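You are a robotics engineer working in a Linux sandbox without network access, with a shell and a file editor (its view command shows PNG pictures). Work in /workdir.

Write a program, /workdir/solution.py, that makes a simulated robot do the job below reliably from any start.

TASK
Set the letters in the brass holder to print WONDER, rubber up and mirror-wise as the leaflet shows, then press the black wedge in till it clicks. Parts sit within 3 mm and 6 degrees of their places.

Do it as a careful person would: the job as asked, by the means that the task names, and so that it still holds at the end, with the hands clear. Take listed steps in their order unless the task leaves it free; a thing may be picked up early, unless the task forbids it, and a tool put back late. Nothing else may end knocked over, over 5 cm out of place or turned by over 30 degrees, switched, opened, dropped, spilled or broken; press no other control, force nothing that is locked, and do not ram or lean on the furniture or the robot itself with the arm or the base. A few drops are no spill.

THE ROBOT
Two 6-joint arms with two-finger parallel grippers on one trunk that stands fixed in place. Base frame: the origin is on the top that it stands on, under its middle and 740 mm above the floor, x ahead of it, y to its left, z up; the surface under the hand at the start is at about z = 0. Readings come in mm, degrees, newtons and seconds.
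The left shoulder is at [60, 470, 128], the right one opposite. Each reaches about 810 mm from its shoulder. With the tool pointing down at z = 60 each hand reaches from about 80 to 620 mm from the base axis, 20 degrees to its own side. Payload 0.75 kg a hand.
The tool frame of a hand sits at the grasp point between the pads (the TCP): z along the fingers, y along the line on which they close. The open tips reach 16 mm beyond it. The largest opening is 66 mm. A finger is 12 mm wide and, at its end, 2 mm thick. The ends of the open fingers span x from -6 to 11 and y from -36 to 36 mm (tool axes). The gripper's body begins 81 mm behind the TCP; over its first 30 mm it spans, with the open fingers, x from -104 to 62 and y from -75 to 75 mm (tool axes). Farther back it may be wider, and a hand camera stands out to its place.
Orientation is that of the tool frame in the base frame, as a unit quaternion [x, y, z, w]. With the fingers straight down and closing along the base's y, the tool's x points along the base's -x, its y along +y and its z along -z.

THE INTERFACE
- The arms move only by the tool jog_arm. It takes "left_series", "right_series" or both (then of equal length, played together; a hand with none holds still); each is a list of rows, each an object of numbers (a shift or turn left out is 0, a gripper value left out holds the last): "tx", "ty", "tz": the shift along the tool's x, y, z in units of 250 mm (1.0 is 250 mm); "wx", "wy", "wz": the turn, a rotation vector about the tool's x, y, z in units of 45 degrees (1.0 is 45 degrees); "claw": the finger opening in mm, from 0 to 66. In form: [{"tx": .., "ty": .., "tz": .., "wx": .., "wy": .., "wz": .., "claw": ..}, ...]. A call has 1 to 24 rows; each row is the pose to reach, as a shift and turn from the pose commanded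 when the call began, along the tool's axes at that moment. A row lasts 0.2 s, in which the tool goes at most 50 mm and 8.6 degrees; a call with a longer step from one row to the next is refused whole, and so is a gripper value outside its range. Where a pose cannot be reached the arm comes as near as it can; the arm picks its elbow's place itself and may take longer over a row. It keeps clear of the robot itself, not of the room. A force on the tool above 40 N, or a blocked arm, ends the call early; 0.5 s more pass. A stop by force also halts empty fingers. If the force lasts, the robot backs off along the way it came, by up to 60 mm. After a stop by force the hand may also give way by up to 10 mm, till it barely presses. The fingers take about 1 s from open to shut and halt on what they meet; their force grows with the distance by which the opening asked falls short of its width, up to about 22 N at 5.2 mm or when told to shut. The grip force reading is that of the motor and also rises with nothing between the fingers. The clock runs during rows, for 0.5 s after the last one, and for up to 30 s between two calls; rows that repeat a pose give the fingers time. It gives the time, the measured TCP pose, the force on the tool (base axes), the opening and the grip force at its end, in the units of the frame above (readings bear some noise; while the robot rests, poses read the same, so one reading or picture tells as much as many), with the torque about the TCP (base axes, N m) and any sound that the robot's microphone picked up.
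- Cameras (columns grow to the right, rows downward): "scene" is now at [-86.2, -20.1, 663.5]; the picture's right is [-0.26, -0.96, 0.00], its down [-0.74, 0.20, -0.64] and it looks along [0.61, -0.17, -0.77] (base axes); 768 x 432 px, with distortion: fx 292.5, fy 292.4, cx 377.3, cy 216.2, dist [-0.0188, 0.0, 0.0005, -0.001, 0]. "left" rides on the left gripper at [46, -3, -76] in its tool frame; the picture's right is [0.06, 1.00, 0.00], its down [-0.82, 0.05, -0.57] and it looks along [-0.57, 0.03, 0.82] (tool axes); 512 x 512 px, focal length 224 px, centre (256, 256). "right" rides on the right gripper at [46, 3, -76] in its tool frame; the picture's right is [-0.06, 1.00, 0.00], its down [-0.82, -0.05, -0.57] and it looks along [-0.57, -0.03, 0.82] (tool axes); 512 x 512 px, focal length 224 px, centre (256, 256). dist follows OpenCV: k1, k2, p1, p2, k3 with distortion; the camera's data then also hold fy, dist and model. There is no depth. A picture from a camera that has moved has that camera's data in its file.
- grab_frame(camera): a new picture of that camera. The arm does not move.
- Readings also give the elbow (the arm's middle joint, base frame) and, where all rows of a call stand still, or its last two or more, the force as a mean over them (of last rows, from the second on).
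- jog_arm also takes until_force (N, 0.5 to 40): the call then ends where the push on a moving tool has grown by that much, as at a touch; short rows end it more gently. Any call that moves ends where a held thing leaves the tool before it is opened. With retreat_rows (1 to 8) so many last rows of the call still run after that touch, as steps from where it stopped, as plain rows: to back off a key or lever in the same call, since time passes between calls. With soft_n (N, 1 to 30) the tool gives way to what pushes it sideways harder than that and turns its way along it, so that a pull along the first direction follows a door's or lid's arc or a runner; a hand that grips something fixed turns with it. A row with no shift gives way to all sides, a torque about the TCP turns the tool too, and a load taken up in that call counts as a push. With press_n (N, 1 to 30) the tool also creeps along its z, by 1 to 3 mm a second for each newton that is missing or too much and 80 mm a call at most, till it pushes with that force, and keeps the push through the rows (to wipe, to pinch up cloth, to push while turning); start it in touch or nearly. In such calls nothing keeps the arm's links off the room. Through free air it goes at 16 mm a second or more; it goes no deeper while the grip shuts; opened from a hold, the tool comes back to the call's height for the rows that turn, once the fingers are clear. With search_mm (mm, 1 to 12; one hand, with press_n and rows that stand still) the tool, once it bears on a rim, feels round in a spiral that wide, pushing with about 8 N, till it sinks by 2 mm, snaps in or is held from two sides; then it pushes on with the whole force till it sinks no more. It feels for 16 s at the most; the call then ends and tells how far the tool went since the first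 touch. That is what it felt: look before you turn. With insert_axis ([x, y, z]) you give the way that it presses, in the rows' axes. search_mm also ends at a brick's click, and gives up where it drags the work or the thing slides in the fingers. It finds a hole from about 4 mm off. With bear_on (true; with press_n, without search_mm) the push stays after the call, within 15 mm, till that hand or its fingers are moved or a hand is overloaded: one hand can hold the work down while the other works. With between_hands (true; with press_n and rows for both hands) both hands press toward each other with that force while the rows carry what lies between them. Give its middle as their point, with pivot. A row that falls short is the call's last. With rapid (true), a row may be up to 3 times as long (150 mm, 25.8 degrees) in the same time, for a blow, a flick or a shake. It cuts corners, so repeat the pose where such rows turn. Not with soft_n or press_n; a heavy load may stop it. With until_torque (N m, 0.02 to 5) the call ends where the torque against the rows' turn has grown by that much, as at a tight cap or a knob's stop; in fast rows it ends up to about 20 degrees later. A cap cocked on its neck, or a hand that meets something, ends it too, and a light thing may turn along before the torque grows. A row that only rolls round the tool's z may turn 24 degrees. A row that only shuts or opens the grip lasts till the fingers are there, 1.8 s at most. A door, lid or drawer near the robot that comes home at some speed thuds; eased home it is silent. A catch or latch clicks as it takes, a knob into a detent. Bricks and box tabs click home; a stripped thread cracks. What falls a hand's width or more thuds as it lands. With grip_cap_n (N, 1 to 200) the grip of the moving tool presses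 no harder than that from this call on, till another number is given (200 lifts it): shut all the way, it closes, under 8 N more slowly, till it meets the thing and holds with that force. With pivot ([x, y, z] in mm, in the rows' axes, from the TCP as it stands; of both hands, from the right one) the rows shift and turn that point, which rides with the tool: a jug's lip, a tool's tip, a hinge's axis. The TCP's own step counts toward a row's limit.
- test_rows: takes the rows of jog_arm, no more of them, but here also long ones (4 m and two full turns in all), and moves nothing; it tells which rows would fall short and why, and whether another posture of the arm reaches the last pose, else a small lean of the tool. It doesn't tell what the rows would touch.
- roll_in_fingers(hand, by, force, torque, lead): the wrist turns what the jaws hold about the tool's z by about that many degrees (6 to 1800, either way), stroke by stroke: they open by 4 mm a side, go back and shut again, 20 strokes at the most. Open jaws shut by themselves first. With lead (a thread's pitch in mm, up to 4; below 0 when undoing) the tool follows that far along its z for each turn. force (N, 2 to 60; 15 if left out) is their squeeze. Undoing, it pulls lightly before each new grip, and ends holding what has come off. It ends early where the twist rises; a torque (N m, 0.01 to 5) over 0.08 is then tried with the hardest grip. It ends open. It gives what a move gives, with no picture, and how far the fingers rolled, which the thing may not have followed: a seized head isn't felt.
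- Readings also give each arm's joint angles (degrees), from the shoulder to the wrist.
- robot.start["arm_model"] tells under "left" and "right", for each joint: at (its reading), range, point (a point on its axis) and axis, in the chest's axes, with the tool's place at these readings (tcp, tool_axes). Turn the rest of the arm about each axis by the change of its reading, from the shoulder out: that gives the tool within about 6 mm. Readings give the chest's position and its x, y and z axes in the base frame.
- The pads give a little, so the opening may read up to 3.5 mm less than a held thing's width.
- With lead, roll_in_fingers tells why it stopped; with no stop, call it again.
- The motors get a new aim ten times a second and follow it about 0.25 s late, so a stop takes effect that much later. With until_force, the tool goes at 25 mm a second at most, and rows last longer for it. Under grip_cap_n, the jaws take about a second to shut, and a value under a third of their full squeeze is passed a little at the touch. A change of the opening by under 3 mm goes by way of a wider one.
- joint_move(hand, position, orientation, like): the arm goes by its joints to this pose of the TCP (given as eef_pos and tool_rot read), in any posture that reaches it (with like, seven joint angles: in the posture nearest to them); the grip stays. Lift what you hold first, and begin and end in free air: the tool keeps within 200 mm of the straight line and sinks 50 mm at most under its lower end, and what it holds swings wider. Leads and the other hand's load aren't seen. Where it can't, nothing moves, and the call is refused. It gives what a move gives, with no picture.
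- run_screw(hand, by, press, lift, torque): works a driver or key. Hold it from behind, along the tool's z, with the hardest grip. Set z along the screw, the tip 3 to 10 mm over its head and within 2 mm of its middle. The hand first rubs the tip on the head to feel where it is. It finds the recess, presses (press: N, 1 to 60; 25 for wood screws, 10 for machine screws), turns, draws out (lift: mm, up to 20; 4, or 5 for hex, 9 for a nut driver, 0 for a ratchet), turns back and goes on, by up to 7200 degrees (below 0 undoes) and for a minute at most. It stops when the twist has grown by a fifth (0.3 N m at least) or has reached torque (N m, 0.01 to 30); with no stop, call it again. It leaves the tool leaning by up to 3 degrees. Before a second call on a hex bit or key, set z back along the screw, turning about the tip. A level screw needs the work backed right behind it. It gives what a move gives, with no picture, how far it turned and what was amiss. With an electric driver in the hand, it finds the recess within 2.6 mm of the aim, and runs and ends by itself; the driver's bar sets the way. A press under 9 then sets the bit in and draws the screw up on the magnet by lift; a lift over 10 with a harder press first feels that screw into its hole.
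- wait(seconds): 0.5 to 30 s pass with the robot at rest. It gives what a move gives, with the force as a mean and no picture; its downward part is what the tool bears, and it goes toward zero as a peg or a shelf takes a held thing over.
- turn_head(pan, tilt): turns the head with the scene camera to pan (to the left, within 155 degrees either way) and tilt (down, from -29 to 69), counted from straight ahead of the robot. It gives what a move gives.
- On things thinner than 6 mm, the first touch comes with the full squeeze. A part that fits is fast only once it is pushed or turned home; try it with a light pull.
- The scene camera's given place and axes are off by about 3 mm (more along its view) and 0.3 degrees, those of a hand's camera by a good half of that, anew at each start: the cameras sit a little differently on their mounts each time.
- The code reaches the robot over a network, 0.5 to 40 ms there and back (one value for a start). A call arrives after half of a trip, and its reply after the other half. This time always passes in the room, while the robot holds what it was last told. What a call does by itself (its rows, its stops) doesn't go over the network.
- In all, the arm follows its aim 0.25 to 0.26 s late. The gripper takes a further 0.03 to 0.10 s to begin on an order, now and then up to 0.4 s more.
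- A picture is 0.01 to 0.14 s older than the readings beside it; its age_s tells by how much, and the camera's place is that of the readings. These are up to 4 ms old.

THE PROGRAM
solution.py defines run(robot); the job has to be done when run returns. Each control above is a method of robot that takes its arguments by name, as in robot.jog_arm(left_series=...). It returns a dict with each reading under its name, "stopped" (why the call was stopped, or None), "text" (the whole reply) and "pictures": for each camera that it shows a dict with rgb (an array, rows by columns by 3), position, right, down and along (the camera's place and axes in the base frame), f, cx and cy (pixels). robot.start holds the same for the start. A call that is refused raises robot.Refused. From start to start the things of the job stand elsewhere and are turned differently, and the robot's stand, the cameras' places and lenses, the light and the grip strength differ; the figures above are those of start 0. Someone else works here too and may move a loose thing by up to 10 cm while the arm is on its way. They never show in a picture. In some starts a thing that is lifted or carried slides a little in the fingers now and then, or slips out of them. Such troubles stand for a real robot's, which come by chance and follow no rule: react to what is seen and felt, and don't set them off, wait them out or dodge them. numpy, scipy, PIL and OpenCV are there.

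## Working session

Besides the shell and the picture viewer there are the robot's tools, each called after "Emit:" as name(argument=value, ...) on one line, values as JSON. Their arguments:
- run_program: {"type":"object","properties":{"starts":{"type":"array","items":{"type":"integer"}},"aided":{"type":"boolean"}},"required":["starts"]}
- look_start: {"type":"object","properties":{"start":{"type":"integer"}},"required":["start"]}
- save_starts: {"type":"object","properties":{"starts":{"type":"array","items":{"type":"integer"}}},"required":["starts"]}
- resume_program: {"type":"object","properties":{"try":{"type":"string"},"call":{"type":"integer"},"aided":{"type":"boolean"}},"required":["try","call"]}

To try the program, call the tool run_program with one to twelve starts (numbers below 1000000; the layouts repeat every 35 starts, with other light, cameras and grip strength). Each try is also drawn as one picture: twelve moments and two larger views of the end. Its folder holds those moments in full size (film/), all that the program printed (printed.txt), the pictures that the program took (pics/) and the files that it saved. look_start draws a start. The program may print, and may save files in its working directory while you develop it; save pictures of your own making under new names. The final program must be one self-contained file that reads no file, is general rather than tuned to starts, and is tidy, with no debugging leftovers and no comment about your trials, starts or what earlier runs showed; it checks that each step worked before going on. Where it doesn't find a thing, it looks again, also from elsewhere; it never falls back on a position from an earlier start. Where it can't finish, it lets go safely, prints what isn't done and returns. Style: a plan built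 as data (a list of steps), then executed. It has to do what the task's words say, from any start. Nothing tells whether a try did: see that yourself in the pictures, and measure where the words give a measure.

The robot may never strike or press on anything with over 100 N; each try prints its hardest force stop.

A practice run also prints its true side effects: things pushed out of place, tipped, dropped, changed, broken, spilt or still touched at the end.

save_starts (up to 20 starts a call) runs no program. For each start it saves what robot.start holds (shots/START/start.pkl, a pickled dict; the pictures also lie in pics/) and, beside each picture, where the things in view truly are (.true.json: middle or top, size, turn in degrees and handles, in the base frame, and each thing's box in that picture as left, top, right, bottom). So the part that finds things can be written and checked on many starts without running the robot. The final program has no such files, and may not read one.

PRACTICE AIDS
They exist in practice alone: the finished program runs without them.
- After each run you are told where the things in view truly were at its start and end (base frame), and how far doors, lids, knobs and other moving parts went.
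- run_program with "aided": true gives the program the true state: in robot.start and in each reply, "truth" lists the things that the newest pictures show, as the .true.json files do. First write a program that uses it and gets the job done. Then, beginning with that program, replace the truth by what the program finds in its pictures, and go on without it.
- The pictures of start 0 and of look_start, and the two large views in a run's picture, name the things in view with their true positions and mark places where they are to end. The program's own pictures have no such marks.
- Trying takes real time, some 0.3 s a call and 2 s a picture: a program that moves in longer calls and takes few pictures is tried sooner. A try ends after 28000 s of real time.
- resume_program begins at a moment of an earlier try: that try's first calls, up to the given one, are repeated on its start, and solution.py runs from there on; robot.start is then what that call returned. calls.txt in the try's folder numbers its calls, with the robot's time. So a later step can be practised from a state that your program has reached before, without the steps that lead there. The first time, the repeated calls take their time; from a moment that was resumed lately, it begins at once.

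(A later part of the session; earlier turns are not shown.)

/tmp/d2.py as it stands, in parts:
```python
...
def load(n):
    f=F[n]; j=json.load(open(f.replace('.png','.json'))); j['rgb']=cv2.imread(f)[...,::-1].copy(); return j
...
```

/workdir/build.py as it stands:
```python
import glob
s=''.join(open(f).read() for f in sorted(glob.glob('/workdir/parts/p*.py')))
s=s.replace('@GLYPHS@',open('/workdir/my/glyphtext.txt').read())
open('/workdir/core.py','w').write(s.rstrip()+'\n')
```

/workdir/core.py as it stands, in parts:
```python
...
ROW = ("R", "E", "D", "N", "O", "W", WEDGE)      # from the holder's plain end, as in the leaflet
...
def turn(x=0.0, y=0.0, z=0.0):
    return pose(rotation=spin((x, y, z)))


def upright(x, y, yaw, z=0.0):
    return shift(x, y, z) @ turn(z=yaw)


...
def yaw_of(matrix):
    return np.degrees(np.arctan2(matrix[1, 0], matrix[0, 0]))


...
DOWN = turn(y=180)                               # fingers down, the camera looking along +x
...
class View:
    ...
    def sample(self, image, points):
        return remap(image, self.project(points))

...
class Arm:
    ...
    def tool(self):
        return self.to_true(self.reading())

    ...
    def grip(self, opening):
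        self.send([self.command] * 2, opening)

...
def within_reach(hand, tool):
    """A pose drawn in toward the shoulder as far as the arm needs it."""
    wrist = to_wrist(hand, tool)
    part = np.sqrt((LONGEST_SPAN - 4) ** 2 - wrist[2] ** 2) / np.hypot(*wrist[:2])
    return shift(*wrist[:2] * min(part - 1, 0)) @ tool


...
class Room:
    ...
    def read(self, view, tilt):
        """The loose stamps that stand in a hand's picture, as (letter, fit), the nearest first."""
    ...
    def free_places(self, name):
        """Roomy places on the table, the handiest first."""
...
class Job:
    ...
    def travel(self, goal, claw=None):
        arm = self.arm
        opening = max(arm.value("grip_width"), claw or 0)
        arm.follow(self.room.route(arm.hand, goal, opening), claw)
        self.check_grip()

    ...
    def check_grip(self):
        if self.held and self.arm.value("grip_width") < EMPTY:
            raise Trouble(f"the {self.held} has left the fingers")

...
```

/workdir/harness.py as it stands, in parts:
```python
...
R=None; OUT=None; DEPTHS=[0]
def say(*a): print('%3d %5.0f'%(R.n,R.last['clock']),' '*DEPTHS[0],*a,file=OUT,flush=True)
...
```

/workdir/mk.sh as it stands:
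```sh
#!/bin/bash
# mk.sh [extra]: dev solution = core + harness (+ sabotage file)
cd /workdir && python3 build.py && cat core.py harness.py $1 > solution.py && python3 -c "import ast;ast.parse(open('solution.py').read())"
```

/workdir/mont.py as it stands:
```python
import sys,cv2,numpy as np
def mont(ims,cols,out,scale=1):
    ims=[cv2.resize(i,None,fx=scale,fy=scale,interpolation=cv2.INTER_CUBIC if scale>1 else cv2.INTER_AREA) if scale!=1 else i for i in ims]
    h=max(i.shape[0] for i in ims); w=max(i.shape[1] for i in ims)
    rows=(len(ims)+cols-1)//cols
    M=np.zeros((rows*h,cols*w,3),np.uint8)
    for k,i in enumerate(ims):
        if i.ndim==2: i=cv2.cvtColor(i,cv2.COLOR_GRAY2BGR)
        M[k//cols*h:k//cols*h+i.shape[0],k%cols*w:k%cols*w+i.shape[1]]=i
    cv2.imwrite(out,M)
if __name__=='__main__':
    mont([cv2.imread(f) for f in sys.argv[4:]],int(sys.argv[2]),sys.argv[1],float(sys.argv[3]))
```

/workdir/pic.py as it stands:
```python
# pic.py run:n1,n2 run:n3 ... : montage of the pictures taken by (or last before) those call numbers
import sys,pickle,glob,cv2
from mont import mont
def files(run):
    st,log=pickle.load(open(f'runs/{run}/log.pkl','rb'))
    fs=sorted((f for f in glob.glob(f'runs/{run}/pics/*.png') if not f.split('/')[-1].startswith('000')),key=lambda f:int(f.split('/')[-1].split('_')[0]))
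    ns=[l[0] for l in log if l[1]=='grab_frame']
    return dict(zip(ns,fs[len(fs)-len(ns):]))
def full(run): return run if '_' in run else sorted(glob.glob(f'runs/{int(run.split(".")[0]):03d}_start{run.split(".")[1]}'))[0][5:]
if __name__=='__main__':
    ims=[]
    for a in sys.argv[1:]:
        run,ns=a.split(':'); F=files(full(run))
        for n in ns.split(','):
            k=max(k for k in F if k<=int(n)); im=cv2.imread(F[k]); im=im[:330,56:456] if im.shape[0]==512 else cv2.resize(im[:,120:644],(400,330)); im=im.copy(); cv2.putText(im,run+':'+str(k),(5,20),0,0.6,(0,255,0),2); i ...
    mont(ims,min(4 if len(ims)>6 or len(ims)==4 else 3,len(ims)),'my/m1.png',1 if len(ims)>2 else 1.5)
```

```bash
cd /workdir && cat sab_drop.py
```

```text
def sabotage(R):
    import random
    global ATTEMPTS
    ATTEMPTS=12
    rnd=random.Random(int(R.start['left_eef_pos'][0]*10+R.start['right_eef_pos'][1]*100))
    ins=Job.insert; victims=[n for n in ROW if rnd.random()<0.6 or n==WEDGE]
    def insert(j,setting):
        if j.held not in victims: return ins(j,setting)
        arm,room=j.arm,j.room; name=j.held; victims.remove(name)
        x=rnd.uniform(max(-60,slot(name)-40),min(60,slot(name)+40)); y=rnd.uniform(-8,8)
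        goal=room.holder@shift(x,y,rnd.uniform(50,60))@turn(z=rnd.uniform(-25,25))@setting.facing@j.hold
        j.travel(within_reach(arm.hand,goal)); arm.grip(40); arm.grip(40); arm.grip(0)
        say('DROP',name,'%.0f %.0f'%(x,y)); j.check_grip()
    Job.insert=insert
```

Emit:
run_program(starts=[298], aided=true)

```text
start 298: the program ran to its end; ended at 339 s after 451 calls; force stops 0; side effects: none; picture: runs/053_start298/film.png
truly, at the start (base frame, mm): brass letter holder middle [229.0, -312.0, 12.0], turned 49.0 degrees; letter r stamp middle [344.0, -374.0, 16.0], turned 166.0 degrees; letter e stamp middle [383.0, -166.0, 16.0], turned -100.0 degrees; letter d stamp middle [248.0, -208.0, 16.0], turned -144.0 degrees; letter n stamp middle [321.0, -109.0, 16.0], turned -84.0 degrees; letter o stamp middle [341.0, -330.0, 16.0], turned 37.0 degrees; letter w stamp middle [382.0, -78.0, 16.0], turned 163.0 degrees; locking wedge middle [179.0, -419.0, 14.0], turned -35.0 degrees; letter s stamp middle [338.0, -460.0, 16.0], turned -90.0 degrees; letter a stamp middle [268.0, -70.0, 16.0], turned -90.0 degrees; brass finial middle [413.0, 170.0, 15.0], turned -90.0 degrees; leaflet middle [613.0, -275.0, 133.0], turned -94.0 degrees; brass finial middle [413.0, 220.0, 15.0], turned -90.0 degrees; plum paint tub middle [678.0, -545.0, 23.0], turned -105.0 degrees; shrine roof middle [298.0, 270.0, 22.0], turned -90.0 degrees; shrine column middle [423.0, 285.0, 69.0], turned -90.0 degrees
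truly, at the end (base frame, mm): brass letter holder middle [226.0, -315.0, 12.0], turned 49.0 degrees; letter r stamp middle [188.0, -359.0, 27.0], turned 49.0 degrees; letter e stamp middle [198.0, -347.0, 27.0], turned 49.0 degrees; letter d stamp middle [209.0, -335.0, 27.0], turned 49.0 degrees; letter n stamp middle [222.0, -321.0, 27.0], turned 49.0 degrees; letter o stamp middle [235.0, -305.0, 27.0], turned 49.0 degrees; letter w stamp middle [251.0, -287.0, 27.0], turned 49.0 degrees; locking wedge middle [265.0, -270.0, 25.0], turned 49.0 degrees; shrine column middle [423.0, 345.0, 69.0], turned -90.0 degrees; letter s stamp middle [338.0, -460.0, 16.0], turned -90.0 degrees; shrine plinth middle [318.0, 495.0, 10.0], turned -90.0 degrees; shrine column middle [423.0, 285.0, 69.0], turned -90.0 degrees; leaflet middle [627.0, 495.0, 133.0], turned -90.0 degrees; column stand middle [423.0, 315.0, 10.0], turned -90.0 degrees; shrine roof middle [298.0, 270.0, 22.0], turned -90.0 degrees; leaflet middle [613.0, -275.0, 133.0], turned -94.0 degrees
WONDER is set and the wedge has clicked.
calls 451 clock 339.4 cpu 16
```

```bash
cd /workdir && ls sab_*; cat > sab_tab.py <<'E'

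def sabotage(R):
    import random
    rnd=random.Random(int(R.start['left_eef_pos'][0]*10+R.start['right_eef_pos'][1]*100))
    ins=Job.insert; victims=rnd.sample(list(ROW[:6]),3)
    def insert(j,setting):
        if j.held not in victims: return ins(j,setting)
        arm,room=j.arm,j.room; name=j.held; victims.remove(name)
        p=room.free_places(name)[0]
        goal=upright(p[0],p[1],yaw_of(arm.tool())+180,rnd.uniform(85,125))@turn(y=rnd.uniform(15,35))@DOWN
        j.travel(within_reach(arm.hand,goal)); arm.grip(40); arm.grip(40); arm.grip(0)
        say('DROP',name); j.check_grip()
    Job.insert=insert
E
./mk.sh sab_tab.py; python3 - <<'E'
from core import *
print(yaw_of(upright(0,0,30)@DOWN))
E
```

```text
sab_collect.py
sab_drop.py
sab_push.py
sab_resume.py
sab_stop.py
sab_undo.py
sab_wedge.py
-150.0
```

Emit:
run_program(starts=[245,246,248,251], aided=true)

```text
start 245: the program ran to its end; ended at 527 s after 453 calls; force stops 0; side effects: none; picture: runs/054_start245/film.png
truly, at the start (base frame, mm): brass letter holder middle [235.0, -272.0, 12.0], turned 178.0 degrees; letter r stamp middle [136.0, -375.0, 16.0], turned -94.0 degrees; letter e stamp middle [486.0, -43.0, 16.0], turned -175.0 degrees; letter d stamp middle [317.0, -208.0, 16.0], turned 33.0 degrees; letter n stamp middle [350.0, -257.0, 16.0], turned 27.0 degrees; letter o stamp middle [288.0, -494.0, 16.0], turned -105.0 degrees; letter w stamp middle [234.0, -133.0, 16.0], turned 35.0 degrees; locking wedge middle [280.0, -387.0, 14.0], turned -150.0 degrees; letter a stamp middle [268.0, -20.0, 16.0], turned -90.0 degrees; letter s stamp middle [338.0, -410.0, 16.0], turned -90.0 degrees; brass finial middle [413.0, 220.0, 15.0], turned -90.0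 degrees; plum paint tub middle [678.0, -495.0, 23.0], turned -105.0 degrees; leaflet middle [631.0, -218.0, 133.0], turned -89.0 degrees; brass finial middle [413.0, 270.0, 15.0], turned -90.0 degrees; shrine roof middle [298.0, 320.0, 22.0], turned -90.0 degrees; shrine column middle [423.0, 335.0, 69.0], turned -90.0 degrees
truly, at the end (base frame, mm): brass letter holder middle [235.0, -272.0, 12.0], turned 178.0 degrees; letter r stamp middle [294.0, -273.0, 27.0], turned 178.0 degrees; letter e stamp middle [278.0, -273.0, 27.0], turned 178.0 degrees; letter d stamp middle [261.0, -272.0, 27.0], turned 178.0 degrees; letter n stamp middle [243.0, -272.0, 27.0], turned 178.0 degrees; letter o stamp middle [222.0, -271.0, 27.0], turned -2.0 degrees; letter w stamp middle [198.0, -271.0, 27.0], turned 178.0 degrees; locking wedge middle [176.0, -270.0, 25.0], turned 178.0 degrees; shrine column middle [423.0, 395.0, 69.0], turned -90.0 degrees; shrine column middle [423.0, 335.0, 69.0], turned -90.0 degrees; letter s stamp middle [338.0, -410.0, 16.0], turned -90.0 degrees; shrine plinth middle [318.0, 545.0, 10.0], turned -90.0 degrees; column stand middle [423.0, 365.0, 10.0], turned -90.0 degrees; leaflet middle [627.0, 545.0, 133.0], turned -90.0 degrees; shrine roof middle [298.0, 320.0, 22.0], turned -90.0 degrees; brass finial middle [413.0, 270.0, 15.0], turned -90.0 degrees
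Trying to set the R: the R has left the fingers.
Trying to set the D: the D has left the fingers.
Trying to set the O: the O has left the fingers.
WONDER is set and the wedge has clicked.
calls 453 clock 527.2 cpu 21

start 246: the program ran to its end; ended at 553 s after 345 calls; force stops 0; side effects: none; picture: runs/054_start246/film.png
truly, at the start (base frame, mm): brass letter holder middle [299.0, -206.0, 12.0], turned -153.0 degrees; letter r stamp middle [399.0, -77.0, 16.0], turned -17.0 degrees; letter e stamp middle [356.0, 132.0, 16.0], turned 19.0 degrees; letter d stamp middle [165.0, -225.0, 16.0], turned -144.0 degrees; letter n stamp middle [244.0, -401.0, 16.0], turned -80.0 degrees; letter o stamp middle [291.0, -360.0, 16.0], turned -122.0 degrees; letter w stamp middle [242.0, -122.0, 16.0], turned 170.0 degrees; locking wedge middle [319.0, 14.0, 14.0], turned 15.0 degrees; letter a stamp middle [268.0, -20.0, 16.0], turned -90.0 degrees; letter s stamp middle [338.0, -410.0, 16.0], turned -90.0 degrees; brass finial middle [413.0, 220.0, 15.0], turned -90.0 degrees; brass finial middle [413.0, 270.0, 15.0], turned -90.0 degrees; plum paint tub middle [678.0, -495.0, 23.0], turned -105.0 degrees; shrine roof middle [298.0, 320.0, 22.0], turned -90.0 degrees; shrine column middle [423.0, 335.0, 69.0], turned -90.0 degrees; leaflet middle [627.0, -186.0, 133.0], turned -90.0 degrees
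truly, at the end (base frame, mm): brass letter holder middle [309.0, -199.0, 12.0], turned -152.0 degrees; letter r stamp middle [361.0, -172.0, 27.0], turned -152.0 degrees; letter e stamp middle [347.0, -179.0, 27.0], turned -152.0 degrees; letter d stamp middle [332.0, -187.0, 27.0], turned -152.0 degrees; letter n stamp middle [316.0, -195.0, 27.0], turned -152.0 degrees; letter o stamp middle [297.0, -205.0, 27.0], turned 28.0 degrees; letter w stamp middle [276.0, -216.0, 27.0], turned -152.0 degrees; locking wedge middle [257.0, -227.0, 25.0], turned 28.0 degrees; shrine column middle [423.0, 395.0, 69.0], turned -90.0 degrees; shrine column middle [423.0, 335.0, 69.0], turned -90.0 degrees; letter s stamp middle [338.0, -410.0, 16.0], turned -90.0 degrees; shrine plinth middle [318.0, 545.0, 10.0], turned -90.0 degrees; column stand middle [423.0, 365.0, 10.0], turned -90.0 degrees; leaflet middle [627.0, 545.0, 133.0], turned -90.0 degrees; shrine roof middle [298.0, 320.0, 22.0], turned -90.0 degrees; brass finial middle [413.0, 270.0, 15.0], turned -90.0 degrees
Trying to set the N: the N has left the fingers.
Trying to set the N: the N is not where it was.
Trying to set the O: the right arm falls short.
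Trying to set the W: the W has left the fingers.
WONDER is set and the wedge has clicked.
calls 345 clock 552.9 cpu 23

start 248: the program ran to its end; ended at 607 s after 430 calls; force stops 0; side effects: none; picture: runs/054_start248/film.png
truly, at the start (base frame, mm): brass letter holder middle [265.0, -253.0, 12.0], turned -111.0 degrees; letter r stamp middle [373.0, -453.0, 16.0], turned 107.0 degrees; letter e stamp middle [408.0, -151.0, 16.0], turned -3.0 degrees; letter d stamp middle [385.0, -69.0, 16.0], turned 124.0 degrees; letter n stamp middle [463.0, -214.0, 16.0], turned -39.0 degrees; letter o stamp middle [301.0, -129.0, 16.0], turned -125.0 degrees; letter w stamp middle [431.0, -65.0, 16.0], turned 173.0 degrees; locking wedge middle [363.0, -238.0, 14.0], turned 48.0 degrees; letter a stamp middle [268.0, -20.0, 16.0], turned -90.0 degrees; letter s stamp middle [338.0, -410.0, 16.0], turned -90.0 degrees; brass finial middle [413.0, 220.0, 15.0], turned -90.0 degrees; leaflet middle [616.0, -208.0, 133.0], turned -89.0 degrees; plum paint tub middle [678.0, -495.0, 23.0], turned -105.0 degrees; brass finial middle [413.0, 270.0, 15.0], turned -90.0 degrees; shrine roof middle [298.0, 320.0, 22.0], turned -90.0 degrees; shrine column middle [423.0, 335.0, 69.0], turned -90.0 degrees
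truly, at the end (base frame, mm): brass letter holder middle [265.0, -253.0, 12.0], turned -111.0 degrees; letter r stamp middle [286.0, -198.0, 27.0], turned -111.0 degrees; letter e stamp middle [280.0, -213.0, 27.0], turned -111.0 degrees; letter d stamp middle [275.0, -228.0, 27.0], turned -111.0 degrees; letter n stamp middle [268.0, -246.0, 27.0], turned 69.0 degrees; letter o stamp middle [261.0, -265.0, 27.0], turned 69.0 degrees; letter w stamp middle [252.0, -288.0, 27.0], turned -111.0 degrees; locking wedge middle [244.0, -309.0, 25.0], turned -110.0 degrees; shrine column middle [423.0, 395.0, 69.0], turned -90.0 degrees; shrine column middle [423.0, 335.0, 69.0], turned -90.0 degrees; letter s stamp middle [338.0, -410.0, 16.0], turned -90.0 degrees; shrine plinth middle [318.0, 545.0, 10.0], turned -90.0 degrees; column stand middle [423.0, 365.0, 10.0], turned -90.0 degrees; leaflet middle [627.0, 545.0, 133.0], turned -90.0 degrees; shrine roof middle [298.0, 320.0, 22.0], turned -90.0 degrees; brass finial middle [413.0, 270.0, 15.0], turned -90.0 degrees
Trying to set the D: the D has left the fingers.
Trying to set the O: the O has left the fingers.
Trying to set the W: the W has left the fingers.
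WONDER is set and the wedge has clicked.
calls 430 clock 607.2 cpu 35

start 251: the program ran to its end; ended at 1877 s after 1310 calls; force stops 0; side effects: none; picture: runs/054_start251/film.png
truly, at the start (base frame, mm): brass letter holder middle [197.0, -231.0, 12.0], turned -4.0 degrees; letter r stamp middle [190.0, -409.0, 16.0], turned 79.0 degrees; letter e stamp middle [399.0, -200.0, 16.0], turned 141.0 degrees; letter d stamp middle [290.0, -136.0, 16.0], turned -93.0 degrees; letter n stamp middle [305.0, -218.0, 16.0], turned 131.0 degrees; letter o stamp middle [414.0, -158.0, 16.0], turned -70.0 degrees; letter w stamp middle [351.0, -115.0, 16.0], turned 156.0 degrees; locking wedge middle [352.0, -217.0, 14.0], turned 78.0 degrees; letter a stamp middle [268.0, -20.0, 16.0], turned -90.0 degrees; brass finial middle [413.0, 220.0, 15.0], turned -90.0 degrees; letter s stamp middle [338.0, -410.0, 16.0], turned -90.0 degrees; brass finial middle [413.0, 270.0, 15.0], turned -90.0 degrees; shrine roof middle [298.0, 320.0, 22.0], turned -90.0 degrees; shrine column middle [423.0, 335.0, 69.0], turned -90.0 degrees; leaflet middle [618.0, -230.0, 133.0], turned -88.0 degrees; column stand middle [423.0, 365.0, 10.0], turned -90.0 degrees
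truly, at the end (base frame, mm): 
Trying to set the R: the R has left the fingers.
Trying to set the R: the R is no longer there.
Trying to set the R: the R is no longer there.
Trying to set the R: the R is no longer there.
Trying to set the R: the R is no longer there.
Trying to set the R: the R is no longer there.
Trying to set the R: the R is no longer there.
Trying to set the R: the R is nowhere to be seen.
Trying to set the R: the R is nowhere to be seen.
Trying to set the R: the R is nowhere to be seen.
Trying to set the R: the R is no longer there.
Trying to set the R: the R is nowhere to be seen.
Not done: set the R; set the E; set the D; set the N; set the O; set the W; press the wedge in till it clicks; take the hands away.
calls 1310 clock 1876.6 cpu 131
```

```bash
cd /workdir; grep -n "DROP\|!! pick\|sight_piece\|search_holder ->\|,L[0-9]" runs/054_start251/res.txt | sed 's/ off \[.*//; s/[A-QS-Z]([^)]*) //g; s/wedge([^)]*) //' | cut -c1-170 | head -30; python3 - <<'E'
import pickle
s,log=pickle.load(open('runs/054_start251/log.pkl','rb')); last=None
for l in log:
    for t in l[3].get('truth') or []:
        if t['name']=='letter r stamp':
            k=(t['centre'],t['tilt'],t['yaw'])
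            if k!=last: print(l[0],k); last=k
E
```

```text
26: 91    32   sight_piece -> [ 195.9 -403.6   -4. ] [ 0.   0.  78.8] true [ 190. -409.    0.] [ 0.  0. 79.]
28: 96    34   sight_piece -> [ 191.3 -404.2   -4.6] [ 0.   0.  79.2] true [ 190. -409.    0.] [ 0.  0. 79.]
40:112    56   sight_piece -> [197.3 -84.8  -1.4] [-0.  -0.  81.1] true [202. -99.   0.] [ 0.  0. 80.]
42:114    58   sight_piece -> [195.  -87.8  -2.8] [-0.  -0.  81.3] true [202. -99.   0.] [ 0.  0. 80.]
47:122    69  DROP R
76:146   115   search_holder -> TRUE in holder [-162.4  187.1   19. ] tilt 149
99:197   195   !! pick the R is no longer there
123:213   226   search_holder -> TRUE in holder [-163.4  186.1   19. ] tilt 153
150:265   304   !! pick the R is no longer there
170:289   349   search_holder -> TRUE in holder [-163.3  185.1   18. ] tilt 155
196:358   446   !! pick the R is no longer there
216:382   487   search_holder -> TRUE in holder [-166.9  179.8   17. ] tilt 166
270:473   627   !! pick the R is no longer there
289:496   667   search_holder -> TRUE in holder [-166.9  179.8   17. ] tilt 167
304:612   726   !! pick the R is no longer there
325:633   771   search_holder -> TRUE in holder [-166.9  179.8   17. ] tilt 168
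346:689   853   !! pick the R is no longer there
356:712   898   search_holder -> TRUE in holder [-166.9  179.8   17. ] tilt 169
400:845  1111   !! pick the R is nowhere to be seen
418:860  1141   search_holder -> TRUE in holder [-166.9  178.8   17. ] tilt 171
463:969  1289   !! pick the R is nowhere to be seen
485:994  1336   search_holder -> TRUE in holder [-166.8  177.8   16. ] tilt 173
529:1090  1510   !! pick the R is nowhere to be seen
550:1112  1553   search_holder -> TRUE in holder [-166.8  177.8   16. ] tilt 176
575:1161  1634   !! pick the R is no longer there
597:1187  1688   search_holder -> TRUE in holder [-165.8  177.9   16. ] tilt 177
651:1308  1869   !! pick the R is nowhere to be seen
1 ([190.0, -409.0, 16.0], 0, 79.0)
98 ([190.0, -408.0, 16.0], 2, 79.0)
99 ([202.0, -411.0, 75.0], 2, 79.0)
102 ([211.0, -99.0, 69.0], 5, 80.0)
104 ([205.0, -100.0, 24.0], 5, 80.0)
105 ([203.0, -99.0, 17.0], 5, 80.0)
106 ([203.0, -99.0, 16.0], 5, 80.0)
107 ([203.0, -98.0, 16.0], 5, 80.0)
108 ([203.0, -98.0, 16.0], 4, 80.0)
109 ([202.0, -99.0, 16.0], 0, 80.0)
116 ([202.0, -99.0, 16.0], 1, 81.0)
117 ([202.0, -99.0, 75.0], 1, 81.0)
119 ([209.0, -109.0, 103.0], 26, 82.0)
120 ([48.0, -33.0, 19.0], 148, 58.0)
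132 ([48.0, -33.0, 19.0], 149, 58.0)
151 ([48.0, -33.0, 19.0], 150, 58.0)
157 ([48.0, -34.0, 19.0], 150, 58.0)
160 ([47.0, -34.0, 19.0], 150, 58.0)
161 ([47.0, -34.0, 19.0], 151, 58.0)
189 ([47.0, -34.0, 19.0], 152, 58.0)
201 ([47.0, -34.0, 19.0], 153, 58.0)
238 ([47.0, -34.0, 19.0], 154, 58.0)
269 ([47.0, -34.0, 18.0], 154, 58.0)
274 ([47.0, -34.0, 18.0], 155, 58.0)
275 ([47.0, -35.0, 18.0], 155, 58.0)
303 ([47.0, -35.0, 18.0], 156, 58.0)
328 ([47.0, -35.0, 18.0], 156, 57.0)
330 ([47.0, -35.0, 18.0], 157, 57.0)
352 ([46.0, -35.0, 18.0], 158, 57.0)
357 ([46.0, -36.0, 18.0], 158, 57.0)
359 ([46.0, -36.0, 18.0], 159, 57.0)
366 ([46.0, -36.0, 18.0], 160, 57.0)
370 ([46.0, -36.0, 18.0], 161, 57.0)
371 ([43.0, -40.0, 17.0], 166, 56.0)
381 ([43.0, -40.0, 17.0], 166, 57.0)
383 ([44.0, -40.0, 17.0], 166, 56.0)
389 ([43.0, -40.0, 17.0], 166, 56.0)
397 ([43.0, -40.0, 17.0], 167, 56.0)
398 ([43.0, -40.0, 17.0], 166, 56.0)
442 ([43.0, -40.0, 17.0], 167, 56.0)
610 ([43.0, -40.0, 17.0], 168, 56.0)
683 ([43.0, -40.0, 17.0], 169, 56.0)
740 ([43.0, -40.0, 17.0], 170, 56.0)
757 ([43.0, -41.0, 17.0], 170, 56.0)
812 ([43.0, -41.0, 17.0], 171, 56.0)
813 ([43.0, -41.0, 17.0], 170, 56.0)
819 ([43.0, -41.0, 17.0], 171, 56.0)
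915 ([43.0, -41.0, 17.0], 172, 56.0)
920 ([43.0, -41.0, 17.0], 172, 55.0)
933 ([43.0, -42.0, 17.0], 172, 55.0)
974 ([43.0, -42.0, 17.0], 173, 55.0)
980 ([43.0, -42.0, 16.0], 173, 55.0)
1009 ([43.0, -42.0, 16.0], 173, 54.0)
1015 ([43.0, -42.0, 16.0], 174, 54.0)
1030 ([43.0, -42.0, 16.0], 175, 54.0)
1036 ([43.0, -42.0, 16.0], 174, 54.0)
1044 ([43.0, -42.0, 16.0], 175, 54.0)
1046 ([43.0, -42.0, 16.0], 174, 54.0)
1048 ([43.0, -42.0, 16.0], 175, 54.0)
1050 ([43.0, -42.0, 16.0], 174, 54.0)
1053 ([43.0, -42.0, 16.0], 175, 54.0)
1054 ([43.0, -42.0, 16.0], 174, 54.0)
1056 ([43.0, -42.0, 16.0], 175, 54.0)
1085 ([43.0, -42.0, 16.0], 175, 53.0)
1104 ([43.0, -42.0, 16.0], 176, 53.0)
1121 ([43.0, -42.0, 16.0], 176, 52.0)
1144 ([43.0, -42.0, 16.0], 177, 52.0)
1160 ([44.0, -42.0, 16.0], 177, 52.0)
1162 ([44.0, -42.0, 16.0], 177, 51.0)
```

```bash
cd /workdir && grep -B2 "!! pick the R is no longer" runs/054_start251/res.txt | sed 's/ off \[.*//; s/[A-QS-Z]([^)]*) //g; s/wedge([^)]*) //' | cut -c1-170 | head -30; grep -c " R(" runs/054_start251/res.txt; python3 pic.py 54.251:197,265,358,473
```

```text
197   195     fit make_out 0.81 n13 a10 [ 0.5  0.7 -8.3] [ 0.  -0.1 14.6]
197   195   study -> strangers [(354, -204)]
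197   195   !! pick the R is no longer there
--
263   300     fit make_out 0.63 n12 a8 [-3.9 -1.1  1.5] [-0.1  8.1 -0. ]
265   304   study -> strangers [(273, 230), (146, -198)]
265   304   !! pick the R is no longer there
--
356   443     fit make_out 0.71 n10 a8 [-0.5 -2.6 -3.5] [-1.7 -0.  -0.1]
358   446   study -> strangers [(274, 231), (222, -198)]
358   446   !! pick the R is no longer there
--
470   623     fit make_out 0.71 n15 a9 [ 0.8  1.5 -0.4] [-0.  -1.2 -0. ]
473   627   study -> strangers [(46, -55), (274, 223), (149, -198)]
473   627   !! pick the R is no longer there
--
521   713   study -> strangers [(45, -58), (279, 230)]
612   726   study -> strangers [(279, 230)]
612   726   !! pick the R is no longer there
--
686   846   study -> strangers [(46, -57), (277, 229)]
689   853   study -> strangers [(46, -57), (277, 229)]
689   853   !! pick the R is no longer there
--
1161  1634     fit make_out 0.68 n23 a11 [ 1.2  1.9 -2.7] [-0.4  0.2 -9.6]
1161  1634   study -> strangers [(43, -59), (275, 228)]
1161  1634   !! pick the R is no longer there
4
```

View /workdir/my/m1.png

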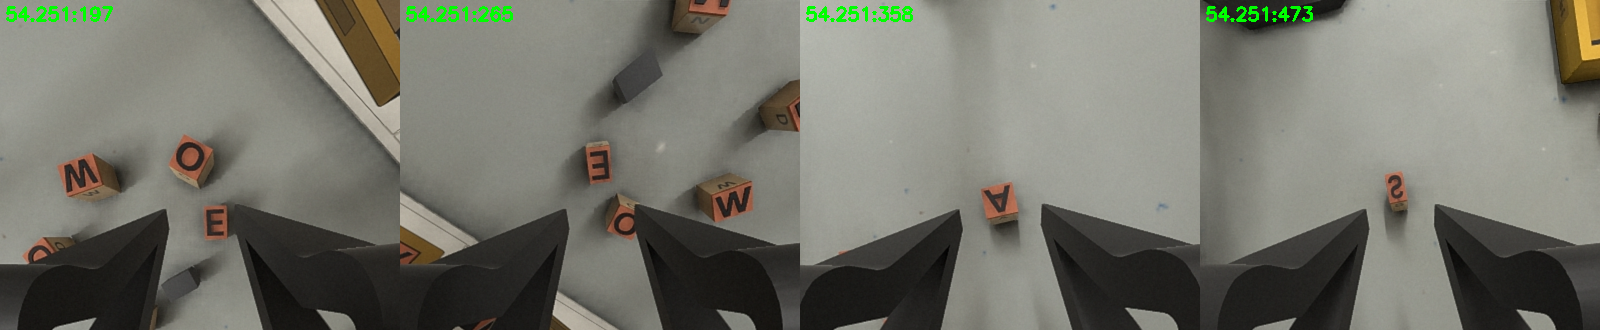

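```bash
cd /workdir; python3 build.py && cp core.py solution.py && cp core.py my/core_ctx14b.py; awk 'length>100' solution.py; python3 -m pyflakes solution.py 2>&1 | head; wc -l solution.py; grep -n "open(\|print(\|import " solution.py; sed -n 1,110p parts/p1.py
```

```text
python3.13: No module named pyflakes
1955 solution.py
7:import itertools
8:from collections import namedtuple
10:import cv2
11:import numpy as np
12:from scipy.ndimage import gaussian_filter1d, maximum_filter
13:from scipy.spatial.transform import Rotation
1923:                print(f"While letting go: {trouble}.")
1944:            print(f"Trying to {step.words}: {trouble}.")
1953:            print("Not done: " + "; ".join(left.words for left in PLAN[number:]) + ".")
1955:    print("WONDER is set and the wedge has clicked.")
"""Set the rubber letters of WONDER into the brass holder and lock them with the wedge.

Lengths are in mm, angles in degrees, poses are 4 x 4 matrices in the base frame.  A piece's own
frame has its origin under its foot, z up and x along the line of type.  The holder's x points to
the end that takes the wedge, so a piece that is set has the holder's axes.
"""
import itertools
from collections import namedtuple

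import cv2
import numpy as np
from scipy.ndimage import gaussian_filter1d, maximum_filter
from scipy.spatial.transform import Rotation

# ------------------------------------------------------------------------------------- the things

WEDGE = "wedge"
ROW = ("R", "E", "D", "N", "O", "W", WEDGE)      # from the holder's plain end, as in the leaflet
LETTERS = ROW.index(WEDGE)
WIDTH = {"W": 27.0, "O": 21.6, "N": 19.7, "D": 18.0, "E": 14.9, "R": 16.2, "A": 23.0, "S": 13.6,
         WEDGE: 14.0}
TWO_WAY = ("O", "N", "S", WEDGE)                 # the same after half a turn
DEPTH = 22.0
WOOD_TOP, RUBBER_TOP, GLYPH_TOP = 26.8, 29.35, 31.0
WEDGE_TOP, WEDGE_TAPER, WEDGE_FOOT = 28.0, 8.0, 7.5
HOLDER_LENGTH, HOLDER_WIDTH, SOLE, FLOOR, RIM = 154.0, 39.1, 1.0, 11.0, 23.0
CHANNEL_END, MARK = 66.7, 58.0                   # the dark mark on the floor is the wedge's place
GAP = 7.0                                        # between the row and a letter that is let down

GLYPH_ART = """
@GLYPHS@
"""
GLYPHS = {letter: np.array([[".-+#".index(c) / 3 for c in line.split()[i]]
                            for line in block.splitlines()], np.float32)
          for letters, block in zip(("WOND", "ERAS"), GLYPH_ART.strip().split("\n\n"))
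          for i, letter in enumerate(letters)}


def row_end(count):
    """Where along the holder a closed-up row of so many pieces ends."""
    return -CHANNEL_END + sum(WIDTH[name] for name in ROW[:count])


def slot(name):
    """Where the middle of a piece belongs along the holder."""
    return row_end(ROW.index(name)) + WIDTH[name] / 2 + (name == WEDGE)


def most_slack(name):
    """How far a row that ends with this piece may stop short, and leave room for the next one."""
    return max(0.0, CHANNEL_END - row_end(ROW.index(name) + 2) - 2 * GAP)


class Trouble(Exception):
    """A step did not come out as it should."""


# ------------------------------------------------------------------------------------------ poses

def pose(position=(0, 0, 0), rotation=None):
    matrix = np.eye(4)
    matrix[:3, 3] = position
    if rotation is not None:
        matrix[:3, :3] = rotation
    return matrix


def spin(vector):
    return Rotation.from_rotvec(vector, degrees=True).as_matrix()


def spin_of(rotation):
    return Rotation.from_matrix(rotation[:3, :3]).as_rotvec(degrees=True)


def shift(x=0.0, y=0.0, z=0.0):
    return pose((x, y, z))


def turn(x=0.0, y=0.0, z=0.0):
    return pose(rotation=spin((x, y, z)))


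def upright(x, y, yaw, z=0.0):
    return shift(x, y, z) @ turn(z=yaw)


def inverse(matrix):
    return pose(-matrix[:3, :3].T @ matrix[:3, 3], matrix[:3, :3].T)


def carry(matrix, points):
    return np.asarray(points) @ matrix[:3, :3].T + matrix[:3, 3]


def yaw_of(matrix):
    return np.degrees(np.arctan2(matrix[1, 0], matrix[0, 0]))


def lean_of(matrix):
    return np.degrees(np.arccos(np.clip(matrix[2, 2], -1, 1)))


def righting(place, axis=2):
    """The least turn that brings a face of a block square to an axis: flat, for the vertical."""
    normal = place[:3, np.argmax(abs(place[axis, :3]))]
    sine = np.cross(normal * np.sign(normal[axis]), np.eye(3)[axis])
    return np.degrees(sine / np.sinc(np.arcsin(np.linalg.norm(sine)) / np.pi))
```

```bash
cd /workdir && python3 - <<'E'
import ast,re,collections
src=open('solution.py').read(); t=ast.parse(src)
words=collections.Counter(re.findall(r'[A-Za-z_]\w*',src))
names=set()
for n in ast.walk(t):
    if isinstance(n,(ast.FunctionDef,ast.ClassDef)): names.add(n.name)
    if isinstance(n,ast.Name) and isinstance(n.ctx,ast.Store): names.add(n.id)
    if isinstance(n,ast.Attribute) and isinstance(n.ctx,ast.Store): names.add(n.attr)
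print([n for n in names if words[n]<2])
E
grep -n -i "trial\|start [0-9]\|run [0-9]\|debug\|truth" solution.py; cmp core.py solution.py && echo same
```

```text
[]
same
```

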